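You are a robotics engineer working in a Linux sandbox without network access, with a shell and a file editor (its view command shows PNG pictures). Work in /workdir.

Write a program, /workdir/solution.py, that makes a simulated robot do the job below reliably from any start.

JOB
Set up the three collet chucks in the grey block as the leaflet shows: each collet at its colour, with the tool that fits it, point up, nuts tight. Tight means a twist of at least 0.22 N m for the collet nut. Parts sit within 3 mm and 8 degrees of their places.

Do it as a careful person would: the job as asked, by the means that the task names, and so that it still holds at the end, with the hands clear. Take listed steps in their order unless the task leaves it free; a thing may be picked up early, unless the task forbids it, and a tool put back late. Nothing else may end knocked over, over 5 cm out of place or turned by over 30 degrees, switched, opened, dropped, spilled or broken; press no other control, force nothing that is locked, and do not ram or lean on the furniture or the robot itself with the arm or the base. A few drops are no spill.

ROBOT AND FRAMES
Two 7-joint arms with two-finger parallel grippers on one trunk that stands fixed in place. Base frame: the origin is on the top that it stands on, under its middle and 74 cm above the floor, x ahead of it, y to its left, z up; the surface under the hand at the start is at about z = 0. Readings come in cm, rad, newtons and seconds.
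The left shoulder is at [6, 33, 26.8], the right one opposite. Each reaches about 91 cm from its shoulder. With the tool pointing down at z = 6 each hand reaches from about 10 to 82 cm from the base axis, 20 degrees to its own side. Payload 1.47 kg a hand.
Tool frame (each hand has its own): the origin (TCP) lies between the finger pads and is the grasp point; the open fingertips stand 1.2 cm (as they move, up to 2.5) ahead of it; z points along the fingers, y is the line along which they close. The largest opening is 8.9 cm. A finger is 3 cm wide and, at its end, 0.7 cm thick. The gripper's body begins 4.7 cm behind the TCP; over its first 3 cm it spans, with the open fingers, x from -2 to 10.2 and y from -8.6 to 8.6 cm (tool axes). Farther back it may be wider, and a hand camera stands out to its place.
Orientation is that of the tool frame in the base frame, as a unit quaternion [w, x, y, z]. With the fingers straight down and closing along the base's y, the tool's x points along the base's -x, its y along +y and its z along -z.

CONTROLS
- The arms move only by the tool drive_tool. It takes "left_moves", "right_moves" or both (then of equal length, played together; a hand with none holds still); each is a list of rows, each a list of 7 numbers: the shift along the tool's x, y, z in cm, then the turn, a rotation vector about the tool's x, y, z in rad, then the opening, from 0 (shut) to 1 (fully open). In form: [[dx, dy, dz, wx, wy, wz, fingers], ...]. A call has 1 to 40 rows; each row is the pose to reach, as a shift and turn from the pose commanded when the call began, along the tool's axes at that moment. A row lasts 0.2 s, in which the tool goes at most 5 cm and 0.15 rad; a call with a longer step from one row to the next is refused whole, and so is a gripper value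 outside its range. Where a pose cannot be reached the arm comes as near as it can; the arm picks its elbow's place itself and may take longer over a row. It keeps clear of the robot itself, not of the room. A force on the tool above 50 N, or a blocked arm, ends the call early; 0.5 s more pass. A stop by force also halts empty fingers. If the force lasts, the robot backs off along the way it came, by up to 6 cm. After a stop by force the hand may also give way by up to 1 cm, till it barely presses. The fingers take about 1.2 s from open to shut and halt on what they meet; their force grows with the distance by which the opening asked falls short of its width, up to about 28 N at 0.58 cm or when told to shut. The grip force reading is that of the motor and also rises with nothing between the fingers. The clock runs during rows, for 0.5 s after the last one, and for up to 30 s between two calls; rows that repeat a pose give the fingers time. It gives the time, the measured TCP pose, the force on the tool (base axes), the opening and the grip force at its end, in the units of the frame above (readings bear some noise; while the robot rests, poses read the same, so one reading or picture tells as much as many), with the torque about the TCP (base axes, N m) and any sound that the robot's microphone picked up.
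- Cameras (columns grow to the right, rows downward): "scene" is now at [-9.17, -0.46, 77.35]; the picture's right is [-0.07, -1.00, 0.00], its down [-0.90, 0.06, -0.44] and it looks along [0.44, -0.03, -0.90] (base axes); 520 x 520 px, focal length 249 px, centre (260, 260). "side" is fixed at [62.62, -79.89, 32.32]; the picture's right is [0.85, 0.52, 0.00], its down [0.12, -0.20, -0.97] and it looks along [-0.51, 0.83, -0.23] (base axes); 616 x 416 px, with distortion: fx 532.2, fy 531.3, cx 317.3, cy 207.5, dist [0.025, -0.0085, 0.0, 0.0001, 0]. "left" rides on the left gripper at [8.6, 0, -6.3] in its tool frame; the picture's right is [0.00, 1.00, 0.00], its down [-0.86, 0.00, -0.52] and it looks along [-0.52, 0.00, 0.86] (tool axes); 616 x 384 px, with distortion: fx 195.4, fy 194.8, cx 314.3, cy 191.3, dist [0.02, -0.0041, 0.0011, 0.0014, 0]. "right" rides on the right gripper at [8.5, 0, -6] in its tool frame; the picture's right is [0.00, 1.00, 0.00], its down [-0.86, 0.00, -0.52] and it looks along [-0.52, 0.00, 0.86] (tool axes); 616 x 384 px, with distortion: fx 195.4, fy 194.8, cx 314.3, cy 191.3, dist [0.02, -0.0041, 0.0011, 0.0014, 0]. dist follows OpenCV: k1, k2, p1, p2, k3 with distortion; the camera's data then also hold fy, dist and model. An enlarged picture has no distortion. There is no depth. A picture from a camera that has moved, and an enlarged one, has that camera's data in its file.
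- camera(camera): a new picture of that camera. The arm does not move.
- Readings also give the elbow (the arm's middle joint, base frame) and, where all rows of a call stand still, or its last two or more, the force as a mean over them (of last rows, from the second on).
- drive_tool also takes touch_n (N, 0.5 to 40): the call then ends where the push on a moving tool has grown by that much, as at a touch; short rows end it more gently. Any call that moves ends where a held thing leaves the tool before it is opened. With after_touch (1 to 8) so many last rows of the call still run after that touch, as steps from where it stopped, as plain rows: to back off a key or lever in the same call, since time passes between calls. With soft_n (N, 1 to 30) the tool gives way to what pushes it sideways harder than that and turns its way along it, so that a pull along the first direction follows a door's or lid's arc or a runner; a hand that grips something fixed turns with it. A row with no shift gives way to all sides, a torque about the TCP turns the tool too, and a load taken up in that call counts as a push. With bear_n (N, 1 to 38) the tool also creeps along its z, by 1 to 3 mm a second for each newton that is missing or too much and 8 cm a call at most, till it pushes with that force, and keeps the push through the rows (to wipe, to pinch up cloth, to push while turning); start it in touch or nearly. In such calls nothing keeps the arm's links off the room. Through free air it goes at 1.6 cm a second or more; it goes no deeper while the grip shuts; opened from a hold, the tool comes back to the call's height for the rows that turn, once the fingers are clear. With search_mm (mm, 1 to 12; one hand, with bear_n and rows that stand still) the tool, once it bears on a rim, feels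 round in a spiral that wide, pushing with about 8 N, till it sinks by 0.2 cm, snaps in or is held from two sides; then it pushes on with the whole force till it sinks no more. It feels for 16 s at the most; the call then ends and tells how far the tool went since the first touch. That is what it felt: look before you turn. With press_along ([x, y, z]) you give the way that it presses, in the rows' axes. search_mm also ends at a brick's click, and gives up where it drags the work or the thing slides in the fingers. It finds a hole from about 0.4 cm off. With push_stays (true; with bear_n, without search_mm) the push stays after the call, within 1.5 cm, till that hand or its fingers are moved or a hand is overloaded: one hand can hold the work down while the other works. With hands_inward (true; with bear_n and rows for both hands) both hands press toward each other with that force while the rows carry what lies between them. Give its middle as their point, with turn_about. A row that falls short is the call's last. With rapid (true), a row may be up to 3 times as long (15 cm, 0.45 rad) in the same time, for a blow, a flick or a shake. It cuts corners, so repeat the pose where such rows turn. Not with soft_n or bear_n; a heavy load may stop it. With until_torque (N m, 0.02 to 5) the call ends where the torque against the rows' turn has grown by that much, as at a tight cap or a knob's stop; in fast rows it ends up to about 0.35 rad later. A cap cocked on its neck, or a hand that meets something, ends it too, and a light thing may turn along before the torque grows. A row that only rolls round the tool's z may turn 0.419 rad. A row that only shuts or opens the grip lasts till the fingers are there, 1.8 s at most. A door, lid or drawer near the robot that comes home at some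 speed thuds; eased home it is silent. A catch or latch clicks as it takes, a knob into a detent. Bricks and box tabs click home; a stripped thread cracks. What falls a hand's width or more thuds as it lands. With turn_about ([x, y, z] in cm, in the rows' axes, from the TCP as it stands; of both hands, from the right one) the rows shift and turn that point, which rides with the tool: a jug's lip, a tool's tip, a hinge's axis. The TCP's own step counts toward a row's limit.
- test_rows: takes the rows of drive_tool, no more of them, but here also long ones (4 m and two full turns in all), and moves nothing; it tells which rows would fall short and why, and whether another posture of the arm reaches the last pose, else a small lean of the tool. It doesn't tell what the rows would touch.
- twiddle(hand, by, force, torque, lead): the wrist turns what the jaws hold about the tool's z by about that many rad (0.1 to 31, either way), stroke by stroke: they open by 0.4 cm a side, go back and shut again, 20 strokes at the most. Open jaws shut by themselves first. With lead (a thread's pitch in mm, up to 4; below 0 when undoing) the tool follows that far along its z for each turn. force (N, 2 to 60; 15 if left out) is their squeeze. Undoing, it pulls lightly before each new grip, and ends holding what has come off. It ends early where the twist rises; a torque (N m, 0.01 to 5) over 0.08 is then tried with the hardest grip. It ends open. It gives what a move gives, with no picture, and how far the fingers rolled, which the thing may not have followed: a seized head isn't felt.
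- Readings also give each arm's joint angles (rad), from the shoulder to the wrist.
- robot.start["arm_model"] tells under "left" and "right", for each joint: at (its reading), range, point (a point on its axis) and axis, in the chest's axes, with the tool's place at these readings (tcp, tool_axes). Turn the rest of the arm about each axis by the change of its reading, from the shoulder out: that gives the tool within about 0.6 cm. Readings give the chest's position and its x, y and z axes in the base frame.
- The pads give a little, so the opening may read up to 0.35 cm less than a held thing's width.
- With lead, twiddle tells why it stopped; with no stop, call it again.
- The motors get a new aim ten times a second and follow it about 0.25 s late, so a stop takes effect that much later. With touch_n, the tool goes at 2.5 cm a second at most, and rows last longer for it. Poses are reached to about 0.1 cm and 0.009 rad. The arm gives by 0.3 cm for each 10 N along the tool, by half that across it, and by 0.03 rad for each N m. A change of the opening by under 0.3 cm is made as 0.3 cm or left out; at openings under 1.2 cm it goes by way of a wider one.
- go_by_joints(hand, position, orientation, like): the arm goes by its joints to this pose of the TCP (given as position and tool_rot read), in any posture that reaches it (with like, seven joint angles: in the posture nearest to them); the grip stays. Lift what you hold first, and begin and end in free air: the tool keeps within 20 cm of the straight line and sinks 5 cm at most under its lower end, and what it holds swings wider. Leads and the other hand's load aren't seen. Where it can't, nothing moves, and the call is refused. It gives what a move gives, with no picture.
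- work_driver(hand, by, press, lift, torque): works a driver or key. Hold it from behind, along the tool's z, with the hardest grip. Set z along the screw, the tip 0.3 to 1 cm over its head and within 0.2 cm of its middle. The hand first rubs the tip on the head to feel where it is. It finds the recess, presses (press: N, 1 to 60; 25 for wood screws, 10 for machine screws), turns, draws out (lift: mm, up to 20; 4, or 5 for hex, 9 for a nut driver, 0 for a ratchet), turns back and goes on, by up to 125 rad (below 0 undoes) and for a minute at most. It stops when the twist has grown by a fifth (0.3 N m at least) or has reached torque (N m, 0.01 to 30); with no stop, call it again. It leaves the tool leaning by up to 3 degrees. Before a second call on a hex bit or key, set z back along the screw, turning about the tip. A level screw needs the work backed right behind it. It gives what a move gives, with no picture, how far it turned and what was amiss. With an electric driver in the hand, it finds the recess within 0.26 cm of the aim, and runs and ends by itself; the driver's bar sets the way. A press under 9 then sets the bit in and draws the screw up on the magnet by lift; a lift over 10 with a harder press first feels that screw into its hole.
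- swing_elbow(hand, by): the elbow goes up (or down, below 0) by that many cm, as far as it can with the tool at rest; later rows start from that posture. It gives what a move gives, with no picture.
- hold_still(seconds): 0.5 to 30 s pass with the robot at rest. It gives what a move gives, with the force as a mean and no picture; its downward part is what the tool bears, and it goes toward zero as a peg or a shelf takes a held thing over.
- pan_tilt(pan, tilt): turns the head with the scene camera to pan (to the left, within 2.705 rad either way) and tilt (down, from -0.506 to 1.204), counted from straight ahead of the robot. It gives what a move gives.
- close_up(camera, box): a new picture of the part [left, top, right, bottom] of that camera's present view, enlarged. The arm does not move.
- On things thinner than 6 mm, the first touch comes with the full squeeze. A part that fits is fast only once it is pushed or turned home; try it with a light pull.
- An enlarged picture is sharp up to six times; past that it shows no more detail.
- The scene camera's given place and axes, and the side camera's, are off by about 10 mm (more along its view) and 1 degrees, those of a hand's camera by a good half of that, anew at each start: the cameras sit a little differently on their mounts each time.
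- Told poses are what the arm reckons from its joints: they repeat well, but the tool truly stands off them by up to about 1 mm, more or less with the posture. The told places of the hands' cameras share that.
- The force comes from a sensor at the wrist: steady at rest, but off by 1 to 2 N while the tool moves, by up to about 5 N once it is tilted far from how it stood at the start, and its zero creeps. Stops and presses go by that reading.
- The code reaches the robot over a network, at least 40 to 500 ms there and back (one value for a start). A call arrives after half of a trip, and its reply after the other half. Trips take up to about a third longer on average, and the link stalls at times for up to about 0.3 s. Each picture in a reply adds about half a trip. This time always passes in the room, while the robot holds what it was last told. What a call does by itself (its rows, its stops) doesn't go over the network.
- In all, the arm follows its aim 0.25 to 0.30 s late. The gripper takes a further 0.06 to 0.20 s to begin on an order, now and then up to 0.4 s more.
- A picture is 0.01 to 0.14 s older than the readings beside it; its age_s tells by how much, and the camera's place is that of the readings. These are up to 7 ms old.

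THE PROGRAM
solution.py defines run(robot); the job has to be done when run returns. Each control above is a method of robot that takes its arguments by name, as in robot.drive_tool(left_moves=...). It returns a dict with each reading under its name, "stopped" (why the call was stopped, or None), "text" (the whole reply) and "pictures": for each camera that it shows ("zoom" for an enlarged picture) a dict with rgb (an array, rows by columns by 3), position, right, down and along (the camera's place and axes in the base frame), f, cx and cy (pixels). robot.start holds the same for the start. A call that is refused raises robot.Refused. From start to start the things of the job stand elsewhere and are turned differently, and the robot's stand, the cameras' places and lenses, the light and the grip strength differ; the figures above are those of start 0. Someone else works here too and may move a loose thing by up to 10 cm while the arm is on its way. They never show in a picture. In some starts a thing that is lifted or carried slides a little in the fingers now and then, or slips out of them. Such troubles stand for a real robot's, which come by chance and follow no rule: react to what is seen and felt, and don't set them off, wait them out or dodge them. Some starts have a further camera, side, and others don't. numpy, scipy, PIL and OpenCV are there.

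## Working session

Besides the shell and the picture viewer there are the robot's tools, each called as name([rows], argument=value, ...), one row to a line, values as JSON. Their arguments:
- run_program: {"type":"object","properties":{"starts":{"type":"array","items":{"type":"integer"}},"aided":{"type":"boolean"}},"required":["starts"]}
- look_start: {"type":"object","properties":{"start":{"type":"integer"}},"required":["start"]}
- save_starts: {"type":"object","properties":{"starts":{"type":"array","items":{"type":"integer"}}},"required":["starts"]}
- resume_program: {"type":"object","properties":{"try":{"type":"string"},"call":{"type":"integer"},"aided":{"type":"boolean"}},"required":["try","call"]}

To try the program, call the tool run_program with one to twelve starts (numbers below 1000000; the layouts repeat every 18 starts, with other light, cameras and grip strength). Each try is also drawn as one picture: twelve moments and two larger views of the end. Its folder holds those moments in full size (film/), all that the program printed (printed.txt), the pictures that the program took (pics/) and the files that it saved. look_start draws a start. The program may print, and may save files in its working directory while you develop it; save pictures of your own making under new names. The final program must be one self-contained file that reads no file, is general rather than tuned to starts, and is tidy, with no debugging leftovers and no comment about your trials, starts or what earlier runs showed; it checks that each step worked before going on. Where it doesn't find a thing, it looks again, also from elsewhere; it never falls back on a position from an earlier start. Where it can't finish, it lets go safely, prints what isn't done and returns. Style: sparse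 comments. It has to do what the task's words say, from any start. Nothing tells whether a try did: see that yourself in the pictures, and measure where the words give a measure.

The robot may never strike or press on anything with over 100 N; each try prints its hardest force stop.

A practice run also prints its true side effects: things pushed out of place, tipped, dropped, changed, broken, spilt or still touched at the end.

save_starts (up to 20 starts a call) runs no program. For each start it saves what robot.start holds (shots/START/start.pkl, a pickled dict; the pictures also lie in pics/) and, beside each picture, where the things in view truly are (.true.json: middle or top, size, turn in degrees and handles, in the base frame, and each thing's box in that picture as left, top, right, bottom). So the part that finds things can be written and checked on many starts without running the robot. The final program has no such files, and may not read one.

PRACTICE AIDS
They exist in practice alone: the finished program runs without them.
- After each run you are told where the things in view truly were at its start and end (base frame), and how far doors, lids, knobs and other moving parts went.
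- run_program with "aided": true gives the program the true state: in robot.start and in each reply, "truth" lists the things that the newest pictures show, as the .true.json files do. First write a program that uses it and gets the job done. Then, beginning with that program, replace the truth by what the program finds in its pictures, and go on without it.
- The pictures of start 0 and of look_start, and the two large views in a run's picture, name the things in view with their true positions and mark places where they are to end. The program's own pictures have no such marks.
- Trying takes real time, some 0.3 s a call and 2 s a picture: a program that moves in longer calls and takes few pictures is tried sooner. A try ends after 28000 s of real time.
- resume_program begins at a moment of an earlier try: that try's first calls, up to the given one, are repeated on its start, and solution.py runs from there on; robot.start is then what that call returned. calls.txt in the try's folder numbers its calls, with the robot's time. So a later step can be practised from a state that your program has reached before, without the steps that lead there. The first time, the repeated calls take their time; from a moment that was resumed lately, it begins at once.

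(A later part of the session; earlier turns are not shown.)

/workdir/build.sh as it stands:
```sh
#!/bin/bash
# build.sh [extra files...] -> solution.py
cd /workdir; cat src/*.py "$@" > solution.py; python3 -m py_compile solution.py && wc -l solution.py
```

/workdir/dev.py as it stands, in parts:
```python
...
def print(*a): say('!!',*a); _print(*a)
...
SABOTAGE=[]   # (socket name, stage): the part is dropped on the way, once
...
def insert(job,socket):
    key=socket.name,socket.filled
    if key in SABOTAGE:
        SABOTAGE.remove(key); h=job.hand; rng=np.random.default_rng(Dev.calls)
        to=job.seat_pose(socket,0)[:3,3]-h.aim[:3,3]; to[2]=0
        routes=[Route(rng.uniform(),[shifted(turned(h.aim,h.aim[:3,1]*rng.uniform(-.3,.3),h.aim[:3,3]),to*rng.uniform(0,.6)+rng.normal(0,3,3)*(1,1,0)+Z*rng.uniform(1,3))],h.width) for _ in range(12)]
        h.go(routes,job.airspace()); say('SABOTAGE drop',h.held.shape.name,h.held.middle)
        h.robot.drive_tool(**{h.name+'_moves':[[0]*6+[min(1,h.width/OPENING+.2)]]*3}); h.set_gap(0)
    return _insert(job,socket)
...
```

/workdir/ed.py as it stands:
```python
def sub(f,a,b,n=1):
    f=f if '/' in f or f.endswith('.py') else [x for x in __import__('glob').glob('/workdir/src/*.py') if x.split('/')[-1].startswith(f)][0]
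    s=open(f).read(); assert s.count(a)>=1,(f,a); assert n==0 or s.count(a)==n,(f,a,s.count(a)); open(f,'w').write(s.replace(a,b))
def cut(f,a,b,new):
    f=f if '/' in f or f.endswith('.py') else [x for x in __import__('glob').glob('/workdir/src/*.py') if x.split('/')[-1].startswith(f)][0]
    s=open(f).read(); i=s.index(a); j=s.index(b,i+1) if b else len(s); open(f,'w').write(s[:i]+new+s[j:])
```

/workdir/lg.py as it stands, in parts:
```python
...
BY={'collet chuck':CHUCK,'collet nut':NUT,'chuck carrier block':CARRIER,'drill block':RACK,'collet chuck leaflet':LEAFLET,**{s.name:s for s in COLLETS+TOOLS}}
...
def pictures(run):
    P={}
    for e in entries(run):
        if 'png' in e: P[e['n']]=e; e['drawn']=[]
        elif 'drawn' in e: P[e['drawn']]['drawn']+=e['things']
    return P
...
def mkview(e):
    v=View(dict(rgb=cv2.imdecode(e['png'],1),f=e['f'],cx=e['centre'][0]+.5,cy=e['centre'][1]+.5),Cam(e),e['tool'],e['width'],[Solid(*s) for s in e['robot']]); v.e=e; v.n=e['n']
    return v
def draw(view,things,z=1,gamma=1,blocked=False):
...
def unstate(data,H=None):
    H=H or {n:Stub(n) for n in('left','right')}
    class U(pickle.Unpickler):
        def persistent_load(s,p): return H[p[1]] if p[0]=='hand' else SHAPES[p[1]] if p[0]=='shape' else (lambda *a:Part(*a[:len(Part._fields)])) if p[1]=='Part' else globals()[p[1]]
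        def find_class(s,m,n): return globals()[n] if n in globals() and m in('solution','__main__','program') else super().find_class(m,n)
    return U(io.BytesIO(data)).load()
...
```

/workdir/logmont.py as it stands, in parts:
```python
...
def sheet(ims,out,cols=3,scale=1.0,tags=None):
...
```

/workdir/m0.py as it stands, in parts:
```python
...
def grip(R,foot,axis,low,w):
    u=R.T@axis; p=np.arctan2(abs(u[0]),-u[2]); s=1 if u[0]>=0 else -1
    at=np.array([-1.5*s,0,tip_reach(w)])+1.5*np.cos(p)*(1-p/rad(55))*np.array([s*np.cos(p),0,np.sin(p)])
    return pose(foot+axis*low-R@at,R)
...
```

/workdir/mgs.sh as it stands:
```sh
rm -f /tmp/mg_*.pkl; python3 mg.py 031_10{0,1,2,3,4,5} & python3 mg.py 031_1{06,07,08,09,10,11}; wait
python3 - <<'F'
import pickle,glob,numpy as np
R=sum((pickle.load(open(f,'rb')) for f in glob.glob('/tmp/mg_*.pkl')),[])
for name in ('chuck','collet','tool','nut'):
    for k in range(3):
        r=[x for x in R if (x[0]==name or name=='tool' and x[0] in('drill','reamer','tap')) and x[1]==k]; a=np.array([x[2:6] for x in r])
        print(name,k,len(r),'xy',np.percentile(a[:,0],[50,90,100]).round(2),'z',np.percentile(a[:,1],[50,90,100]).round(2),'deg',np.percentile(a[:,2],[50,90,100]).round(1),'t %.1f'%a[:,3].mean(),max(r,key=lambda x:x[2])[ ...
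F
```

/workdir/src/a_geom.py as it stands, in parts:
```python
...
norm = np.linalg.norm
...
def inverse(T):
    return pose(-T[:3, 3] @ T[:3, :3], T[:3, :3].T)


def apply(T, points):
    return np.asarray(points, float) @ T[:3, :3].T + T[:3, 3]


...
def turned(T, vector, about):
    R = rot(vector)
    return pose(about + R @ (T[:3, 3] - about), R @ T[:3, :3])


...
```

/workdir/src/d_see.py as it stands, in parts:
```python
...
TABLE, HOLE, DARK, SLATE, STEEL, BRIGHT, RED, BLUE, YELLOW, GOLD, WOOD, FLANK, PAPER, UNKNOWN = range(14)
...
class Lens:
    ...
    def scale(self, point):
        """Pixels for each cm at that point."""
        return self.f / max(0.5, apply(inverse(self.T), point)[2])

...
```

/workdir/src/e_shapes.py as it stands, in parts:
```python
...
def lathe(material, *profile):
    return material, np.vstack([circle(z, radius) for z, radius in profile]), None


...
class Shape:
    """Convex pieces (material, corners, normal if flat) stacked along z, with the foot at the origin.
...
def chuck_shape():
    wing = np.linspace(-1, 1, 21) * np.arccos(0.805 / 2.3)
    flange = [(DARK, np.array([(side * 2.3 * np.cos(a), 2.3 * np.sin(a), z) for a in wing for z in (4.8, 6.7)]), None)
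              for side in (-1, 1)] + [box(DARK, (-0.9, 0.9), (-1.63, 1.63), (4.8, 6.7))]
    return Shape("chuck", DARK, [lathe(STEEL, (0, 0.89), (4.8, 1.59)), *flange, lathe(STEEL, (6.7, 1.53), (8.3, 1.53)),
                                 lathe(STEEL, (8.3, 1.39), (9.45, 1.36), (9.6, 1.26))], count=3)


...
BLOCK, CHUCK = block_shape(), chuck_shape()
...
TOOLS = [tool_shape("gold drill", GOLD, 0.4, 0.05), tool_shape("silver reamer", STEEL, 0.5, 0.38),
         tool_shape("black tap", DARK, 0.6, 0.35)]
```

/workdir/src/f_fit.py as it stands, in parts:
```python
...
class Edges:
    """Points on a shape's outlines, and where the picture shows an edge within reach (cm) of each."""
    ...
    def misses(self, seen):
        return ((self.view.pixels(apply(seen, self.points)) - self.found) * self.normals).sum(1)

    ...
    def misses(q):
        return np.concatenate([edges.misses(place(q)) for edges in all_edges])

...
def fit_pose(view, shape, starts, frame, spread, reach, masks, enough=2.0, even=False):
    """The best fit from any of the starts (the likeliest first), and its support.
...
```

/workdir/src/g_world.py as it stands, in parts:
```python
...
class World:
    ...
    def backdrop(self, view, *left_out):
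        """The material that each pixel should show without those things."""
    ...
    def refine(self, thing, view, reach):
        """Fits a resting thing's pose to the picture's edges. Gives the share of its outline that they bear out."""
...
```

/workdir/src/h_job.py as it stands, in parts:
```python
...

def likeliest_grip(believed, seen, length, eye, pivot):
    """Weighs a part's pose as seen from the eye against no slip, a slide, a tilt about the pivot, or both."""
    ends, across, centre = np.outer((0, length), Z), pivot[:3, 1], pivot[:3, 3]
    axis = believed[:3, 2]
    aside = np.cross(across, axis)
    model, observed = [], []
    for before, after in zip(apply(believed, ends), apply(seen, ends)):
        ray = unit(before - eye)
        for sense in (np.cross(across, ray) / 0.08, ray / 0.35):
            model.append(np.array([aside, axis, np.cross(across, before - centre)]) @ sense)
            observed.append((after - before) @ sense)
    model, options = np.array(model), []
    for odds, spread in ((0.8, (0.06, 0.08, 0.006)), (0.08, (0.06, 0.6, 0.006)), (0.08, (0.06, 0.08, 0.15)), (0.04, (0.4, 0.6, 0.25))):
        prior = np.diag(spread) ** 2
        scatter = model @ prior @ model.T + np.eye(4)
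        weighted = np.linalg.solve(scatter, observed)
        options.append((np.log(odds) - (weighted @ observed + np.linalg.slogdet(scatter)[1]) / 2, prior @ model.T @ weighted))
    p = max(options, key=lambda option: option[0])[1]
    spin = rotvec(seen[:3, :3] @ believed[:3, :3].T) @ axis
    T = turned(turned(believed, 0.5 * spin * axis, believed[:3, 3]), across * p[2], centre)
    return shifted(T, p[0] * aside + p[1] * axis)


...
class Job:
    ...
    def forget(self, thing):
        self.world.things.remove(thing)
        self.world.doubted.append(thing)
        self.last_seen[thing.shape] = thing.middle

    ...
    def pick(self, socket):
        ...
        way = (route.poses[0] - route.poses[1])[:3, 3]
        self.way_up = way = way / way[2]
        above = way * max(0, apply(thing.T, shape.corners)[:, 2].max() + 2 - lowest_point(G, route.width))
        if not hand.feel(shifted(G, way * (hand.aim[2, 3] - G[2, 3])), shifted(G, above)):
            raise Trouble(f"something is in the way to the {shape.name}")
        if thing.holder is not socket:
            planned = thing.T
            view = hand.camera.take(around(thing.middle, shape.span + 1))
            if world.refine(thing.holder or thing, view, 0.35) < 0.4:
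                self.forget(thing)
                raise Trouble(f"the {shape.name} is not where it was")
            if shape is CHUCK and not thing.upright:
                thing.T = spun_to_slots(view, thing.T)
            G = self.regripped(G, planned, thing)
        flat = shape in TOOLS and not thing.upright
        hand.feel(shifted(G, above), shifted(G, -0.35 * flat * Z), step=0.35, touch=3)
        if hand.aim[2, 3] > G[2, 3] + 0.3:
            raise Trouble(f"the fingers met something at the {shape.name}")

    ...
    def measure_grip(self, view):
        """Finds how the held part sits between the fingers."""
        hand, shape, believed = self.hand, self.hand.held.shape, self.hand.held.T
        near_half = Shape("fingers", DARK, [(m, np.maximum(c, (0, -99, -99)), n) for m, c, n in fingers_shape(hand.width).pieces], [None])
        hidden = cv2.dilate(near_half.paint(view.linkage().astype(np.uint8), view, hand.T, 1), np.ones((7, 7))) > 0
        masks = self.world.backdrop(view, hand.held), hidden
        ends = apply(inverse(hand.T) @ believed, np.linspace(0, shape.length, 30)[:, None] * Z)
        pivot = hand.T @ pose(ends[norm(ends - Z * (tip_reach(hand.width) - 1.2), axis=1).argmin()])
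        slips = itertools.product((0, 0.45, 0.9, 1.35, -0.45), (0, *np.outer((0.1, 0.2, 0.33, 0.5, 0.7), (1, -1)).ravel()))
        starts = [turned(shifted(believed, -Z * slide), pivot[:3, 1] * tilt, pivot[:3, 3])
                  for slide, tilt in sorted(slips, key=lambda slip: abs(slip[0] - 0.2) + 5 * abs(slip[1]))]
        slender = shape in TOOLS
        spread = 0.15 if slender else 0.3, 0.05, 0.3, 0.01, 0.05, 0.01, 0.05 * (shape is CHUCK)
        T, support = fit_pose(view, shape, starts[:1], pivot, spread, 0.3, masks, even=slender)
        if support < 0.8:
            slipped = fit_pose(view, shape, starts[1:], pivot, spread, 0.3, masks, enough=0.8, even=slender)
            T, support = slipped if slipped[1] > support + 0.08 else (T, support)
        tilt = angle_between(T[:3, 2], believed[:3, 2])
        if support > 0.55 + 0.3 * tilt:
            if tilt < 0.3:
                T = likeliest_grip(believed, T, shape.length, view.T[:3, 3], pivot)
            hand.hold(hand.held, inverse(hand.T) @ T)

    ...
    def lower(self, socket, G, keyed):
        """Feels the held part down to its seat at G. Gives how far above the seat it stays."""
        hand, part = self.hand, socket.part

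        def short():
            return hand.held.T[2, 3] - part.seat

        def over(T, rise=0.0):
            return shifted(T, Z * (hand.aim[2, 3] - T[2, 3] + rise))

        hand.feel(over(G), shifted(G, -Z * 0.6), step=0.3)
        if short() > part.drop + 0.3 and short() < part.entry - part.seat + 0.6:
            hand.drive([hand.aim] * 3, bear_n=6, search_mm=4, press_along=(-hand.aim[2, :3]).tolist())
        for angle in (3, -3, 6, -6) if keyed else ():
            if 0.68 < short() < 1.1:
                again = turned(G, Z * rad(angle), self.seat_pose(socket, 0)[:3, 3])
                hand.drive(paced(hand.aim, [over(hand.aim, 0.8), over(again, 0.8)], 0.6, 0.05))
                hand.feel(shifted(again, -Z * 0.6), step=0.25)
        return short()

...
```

```bash
cd /workdir; cp src/h_job.py /tmp/h_before.py; python3 - <<'E'
from ed import *
sub('h_','''        slender = shape in TOOLS
''','''        slender, plain = shape in TOOLS, 4.75 * (shape is CHUCK)  # a chuck's polished taper shows no clear edges
        shape = shape.cut(plain)
''')
sub('h_','0.05 * (shape is CHUCK)\n        T, support = fit_pose(view, shape, starts[:1]','0.05 * (plain > 0)\n        T, support = fit_pose(view, shape, starts[:1]')
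sub('h_','likeliest_grip(believed, T, shape.length, view','likeliest_grip(believed, T, (plain, shape.length), view')
sub('h_','def likeliest_grip(believed, seen, length, eye, pivot):','def likeliest_grip(believed, seen, levels, eye, pivot):')
sub('h_','np.outer((0, length), Z)','np.outer(levels, Z)')
E
bash mgs.sh | head -3
```

```text
chuck 0 38 xy [0.39 0.88 0.99] z [0.04 0.15 0.22] deg [2.6 7.6 9.9] t 0.4 031_102:18
chuck 1 38 xy [0.48 0.99 1.69] z [0.13 0.94 2.29] deg [ 3.9  9.3 17.3] t 0.4 031_100:12
chuck 2 38 xy [0.77 1.38 1.83] z [0.17 0.32 0.62] deg [ 5.8 10.9 13.7] t 0.4 031_100:21
```

```bash
cd /workdir; cp /tmp/h_before.py src/h_job.py; cat > mr.py <<'E'
from lg import *
import collections
R=collections.defaultdict(list); ims=[]
for run in ['031_%d'%k for k in range(100,112)]:
    for n,e in pictures(run).items():
        if not e['tag'].startswith('insert'): continue
        job,hs=unstate(e['state']); held,grip,_=hs[e['tag'].split()[1]][2]
        if held.shape is not CHUCK or abs(grip[2,2])<.9: continue
        t=min([t for t in e['truth'] if BY.get(t['name']) is CHUCK],key=lambda t:norm(t['centre']-held.middle))
        if t['tilt']>0 or norm(t['centre']-held.middle)>.25: continue
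        v=mkview(e); T=held.T; seen=inverse(v.T)@T
        E=Edges(v,CHUCK,seen,.22,job['world'].backdrop(v,held),None); m=-E.misses(seen)/np.array([v.scale(p) for p in apply(T,E.points)])
        for p,nn,d,w in zip(E.points,E.normals,m,E.weights):
            if w>.5: R[round(p[2]*5)/5,'up' if nn[1]<-.7 else 'down' if nn[1]>.7 else 'side'].append(d)
        if len(ims)<2 and n%3==0: ims.append(draw(v,[(CHUCK,T)],z=2,gamma=.6)[100:,300:930])
for k in sorted(R):
    if len(R[k])>150: print(k,len(R[k]),np.percentile(R[k],[20,50,80]))
sheet(ims,'v/a.png',2)
E
python3 mr.py
```

```text
(0.0, 'up') 240 [-0.07 -0.02  0.02]
(4.8, 'side') 382 [-0.09 -0.03  0.  ]
(4.8, 'up') 863 [-0.05 -0.02  0.02]
(6.8, 'side') 505 [-0.16 -0.11 -0.  ]
(6.8, 'up') 485 [-0.09 -0.04 -0.  ]
(8.4, 'side') 197 [-0.12 -0.06  0.  ]
(9.4, 'side') 362 [-0.08 -0.04  0.  ]
(9.6, 'down') 760 [-0.1  -0.04  0.01]
(9.6, 'side') 162 [-0.02  0.01  0.04]
```

View /workdir/v/a.png

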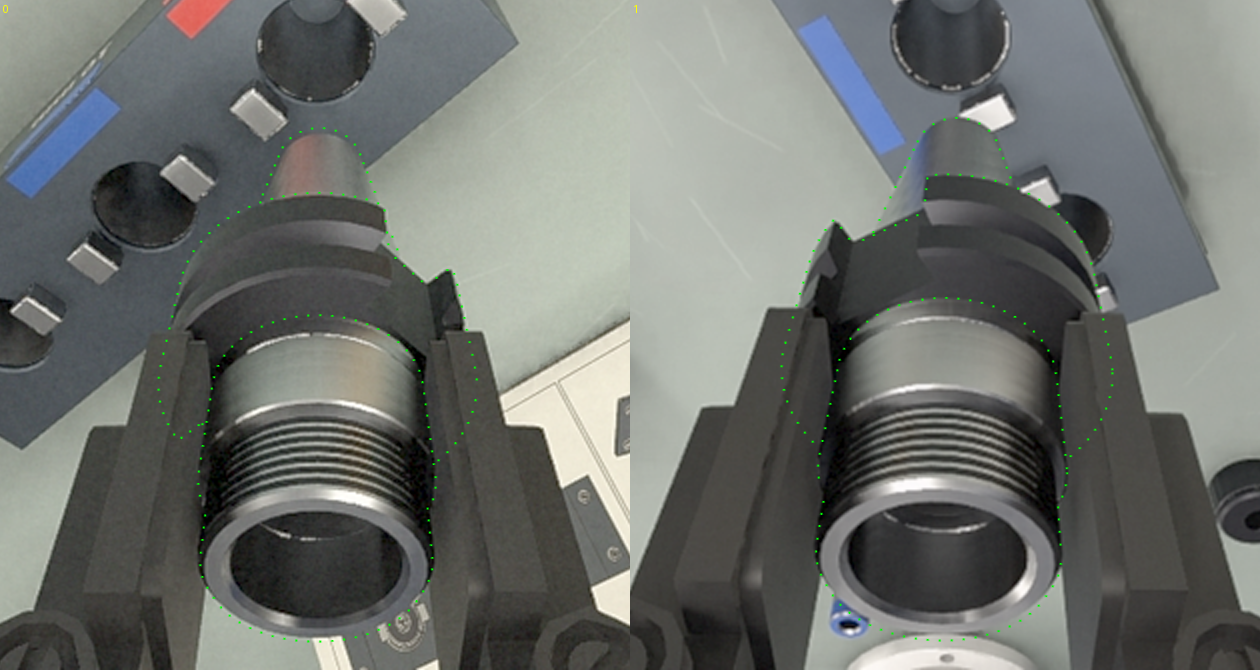

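```bash
cd /workdir; python3 - <<'E'
from ed import *
sub('e_','''    return Shape("chuck", DARK, [lathe(STEEL, (0, 0.89), (4.8, 1.59)), *flange, lathe(STEEL, (6.7, 1.53), (8.3, 1.53)),
                                 lathe(STEEL, (8.3, 1.39), (9.45, 1.36), (9.6, 1.26))], count=3)''','''    nose = [lathe(DARK, (6.7, 1.51), (7, 1.51)), lathe(STEEL, (7, 1.51), (8.3, 1.51)),
            lathe(STEEL, (8.3, 1.37), (9.45, 1.34), (9.6, 1.23))]
    return Shape("chuck", DARK, [lathe(STEEL, (0, 0.88), (4.8, 1.58)), *flange, *nose], count=3)''')
E
python3 mr.py; bash mgs.sh | head -3; sed -i 's/even=slender/even=True/' src/h_job.py; bash mgs.sh
```

```text
(0.0, 'up') 238 [-0.06 -0.01  0.03]
(4.8, 'side') 382 [-0.09 -0.03  0.  ]
(4.8, 'up') 863 [-0.05 -0.02  0.02]
(6.8, 'side') 191 [-0.15 -0.08  0.05]
(7.0, 'side') 292 [-0.13 -0.05 -0.  ]
(7.0, 'up') 719 [-0.07 -0.05  0.  ]
(8.4, 'side') 201 [-0.1  -0.05  0.02]
(9.4, 'side') 389 [-0.06 -0.02  0.03]
(9.6, 'down') 754 [-0.1  -0.03  0.01]
chuck 0 38 xy [0.08 0.14 0.2 ] z [0.03 0.1  0.19] deg [0.1 0.2 0.4] t 0.4 031_102:18
chuck 1 38 xy [0.1  0.29 0.33] z [0.08 0.26 0.53] deg [0.5 1.4 2.4] t 0.4 031_104:16
chuck 2 38 xy [0.12 0.28 0.39] z [0.08 0.25 0.28] deg [0.7 1.7 3.5] t 0.5 031_104:16
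chuck 0 38 xy [0.08 0.14 0.2 ] z [0.03 0.1  0.19] deg [0.1 0.2 0.3] t 0.4 031_109:19
chuck 1 38 xy [0.1  0.29 0.33] z [0.08 0.28 0.53] deg [0.5 1.4 2.4] t 0.4 031_100:12
chuck 2 38 xy [0.12 0.33 0.57] z [0.07 0.21 0.27] deg [0.7 2.2 3.7] t 0.4 031_100:25
collet 0 37 xy [0.07 0.15 0.26] z [0.03 0.08 0.13] deg [0.  0.1 0.1] t 0.4 031_100:36
collet 1 37 xy [0.09 0.2  0.59] z [0.06 0.19 0.36] deg [0.7 2.2 3.4] t 0.4 031_102:40
collet 2 37 xy [0.2  0.44 0.58] z [0.06 0.19 0.5 ] deg [ 3.3  8.4 11.3] t 0.5 031_109:31
tool 0 36 xy [0.08 0.19 0.22] z [0.06 0.1  0.2 ] deg [0.1 0.2 0.2] t 0.1 031_108:36
tool 1 36 xy [0.09 0.27 1.02] z [0.14 0.3  0.63] deg [0.9 2.4 5.5] t 0.2 031_106:55
tool 2 36 xy [0.19 0.45 0.81] z [0.13 0.41 0.63] deg [1.3 4.5 6.1] t 0.2 031_108:40
nut 0 35 xy [0.06 0.13 0.19] z [0.02 0.06 0.08] deg [0. 0. 0.] t 0.1 031_110:61
nut 1 35 xy [0.08 0.15 0.19] z [0.02 0.07 0.11] deg [0.9 1.8 2.8] t 0.1 031_108:48
nut 2 35 xy [0.2  0.31 0.45] z [0.06 0.15 0.25] deg [ 5.1 10.6 13.8] t 0.1 031_111:62
```

```bash
cd /workdir; python3 - <<'E'
from ed import *
sub('h_','''        slender = shape in TOOLS
        spread = 0.15 if slender else 0.3, 0.05''','''        spread = 0.2, 0.05''')
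sub('h_','''        """Feels the held part down to its seat at G. Gives how far above the seat it stays."""''','''        """Feels the held part down to its seat at G. Gives how far above the seat it stays; infinite if it slid off aside."""''')
sub('h_','''press_along=(-hand.aim[2, :3]).tolist())
''','''press_along=(-hand.aim[2, :3]).tolist())
            if norm((hand.aim - G)[:2, 3]) > 0.65:
                return np.inf
''')
sub('h_','''        self.world.things.remove(thing)
        self.world.doubted''','''        self.world.things = [t for t in self.world.things if thing not in (t, t.holder)]
        self.world.doubted''')
sub('h_','''            if world.refine(thing.holder or thing, view, 0.35) < 0.4:
                self.forget(thing)
''','''            fitted = thing.holder or thing
            if world.refine(fitted, view, 0.35) < 0.5 and world.refine(fitted, view, 0.7) < 0.45:
                self.forget(fitted)
''')
E
bash mgs.sh | grep " 0 "; grep -n "things.remove\|forget(" src/*.py | cut -c1-140; grep -A12 "tap slipped" runs/031_start106/say.txt | cut -c1-150; grep -B4 "slipped" runs/031_start10[1267]/say.txt | cut -c14-190
```

```text
chuck 0 38 xy [0.08 0.14 0.2 ] z [0.04 0.1  0.19] deg [0.1 0.2 0.3] t 0.4 031_109:19
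collet 0 37 xy [0.07 0.15 0.26] z [0.02 0.08 0.13] deg [0.  0.  0.1] t 0.4 031_100:36
tool 0 36 xy [0.08 0.18 0.22] z [0.06 0.1  0.2 ] deg [0.1 0.2 0.2] t 0.2 031_108:36
nut 0 35 xy [0.06 0.13 0.19] z [0.02 0.06 0.08] deg [0. 0. 0.] t 0.1 031_110:61
src/g_world.py:138:                    self.things.remove(thing)
src/g_world.py:140:                    self.things.remove(thing)
src/g_world.py:187:                    self.things.remove(min(stale, key=lambda t: norm(t.middle - thing.middle)))
src/h_job.py:260:    def forget(self, thing):
src/h_job.py:318:                self.forget(thing)
src/h_job.py:341:                self.forget(fitted)
src/h_job.py:355:            self.forget(thing)
src/h_job.py:552:        self.forget(thing)
[225 p51 548s] !! yellow: the black tap slipped out of the fingers
[230 p51 553s] go look right [ 28.4 -14.   27. ] yaw 120 pitch 15 cost 0.2
[232 p52 555s]  refine grey block sup 0.61 [26.97 -9.97 -0.  ] 
[232 p52 557s] observe eye [ 32. -20.  36.] missing []
[234 p52 560s] go approach right [51.1 -5.   3. ] yaw 117 pitch 15 cost 3.0
[236 p53 562s] observe eye [ 54. -11.  24.] missing []
[238 p54 566s]  refine black tap sup 0.81 [ 53.7  -10.13   0.6 ] true-est [ 0.06 -0.01 -0.  ] tilt 90/90.0
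[239 p54 567s]  feel False tcp [51.11 -4.87  2.93] foot None F [-0.5, -0.1, 0.1] w 2.76
[243 p54 577s] go insert right [ 28.6 -19.1  15.5] yaw 136 pitch -75 cost 0.0
[244 p55 578s]  fit black tap sup 0.71 foot [ 26.41 -17.05  14.73] d [-0.19  0.03  0.62] deg [ 0.  -3.9  0. ]
[244 p55 578s]  GRIP prior true-est [ 0.25  0.01 -0.11] tilt 0/0.2 | post true-est [ 0.24  0.01 -0.13] tilt 0/0.1
[244 p55 578s]  fit stack sup 0.66 foot [ 26.58 -17.17  -0.  ] d [-0.32  0.31  0.  ] deg [ 0.   0.  -0.5]
[245 p55 586s]  feel False tcp [ 28.58 -19.11  13.44] foot [ 26.9  -17.44   7.55] F [0.9, 1.9, -0.1] w 1.2
t101/say.txt-[30 p7 102s]  refine grey block sup 0.84 [ 27.13 -14.95  -0.  ] 
t101/say.txt-[30 p7 114s] observe eye [49.  4. 18.] missing []
t101/say.txt-[32 p8 119s]  refine chuck sup 0.76 [33.01 -0.58  0.96] true-est [-0.05 -0.02 -0.02] tilt 74/74.8 yaw -32.4
t101/say.txt-[35 p8 125s] STOPPED drive_tool stopped in row 8 (right hand): the held thing left the tool; the commanded pose is now the measured one 8.88 1.68
t101/say.txt:[36 p8 126s] !! red: the chuck slipped out of the fingers

t102/say.txt-[75 p20 210s] observe eye [40. 19. 27.] missing []
t102/say.txt-[77 p21 213s]  refine chuck sup 0.81 [41.76 26.04  0.  ] true-est [0.14 0.16 0.  ] tilt 0/0.0 yaw -0.9
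t102/say.txt-[82 p21 224s] STOPPED drive_tool stopped in row 9 (left hand): the held thing left the tool; the commanded pose is now the measured one 0.0 4.65
t102/say.txt-[82 p21 224s] ['heard: thud']
t102/say.txt:[83 p21 225s] !! yellow: the chuck slipped out of the fingers

t106/say.txt-[217 p50 534s] observe eye [ 43. -32.  26.] missing []
t106/say.txt-[219 p51 537s]  refine drill block sup 0.97 [ 47.42 -28.13  -0.  ] 
t106/say.txt-[224 p51 547s] STOPPED drive_tool stopped in row 6 (right hand): the held thing left the tool; the commanded pose is now the measured one 4.55 0.0
t106/say.txt-[224 p51 547s] ['heard: thud']
t106/say.txt:[225 p51 548s] !! yellow: the black tap slipped out of the fingers

t107/say.txt-[116 p29 301s] observe eye [ 32. -41.  23.] missing []
t107/say.txt-[118 p30 305s]  refine blue collet sup 0.75 [ 26.72 -48.91   0.  ] true-est [-0.02 -0.09  0.  ] tilt 0/0.0
t107/say.txt-[123 p30 313s] STOPPED drive_tool stopped in row 8 (right hand): the held thing left the tool; the commanded pose is now the measured one 4.19 0.0
t107/say.txt-[123 p30 313s] ['heard: thud']
t107/say.txt:[124 p30 314s] !! blue: the blue collet slipped out of the fingers
```

```bash
cd /workdir
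cat > sab.py <<'E'
_run2=run
def run(robot):
    rng=np.random.default_rng(int(robot.start['pictures']['right']['rgb'].sum()))
    SABOTAGE.extend((('red','blue','yellow')[rng.integers(3)],k) for k in range(4))
    _run2(robot)
E
python3 - <<'E'
from ed import *
sub('dev.py',"turned(h.aim,h.aim[:3,1]*rng.uniform(-.3,.3),h.aim[:3,3]),to*rng.uniform(0,.6)+rng.normal(0,3,3)*(1,1,0)+Z*rng.uniform(1,3))],h.width) for _ in range(12)]","turned(h.aim,h.aim[:3,1]*rng.uniform(-.15,.15),h.aim[:3,3]),to*f+rng.normal(0,2,3)*(1,1,0)+Z*rng.uniform(1,6))],h.width) for f in [rng.uniform(.1,.9)]*12]")
E
./build.sh dev.py sab.py
```

```text
2134 solution.py
```

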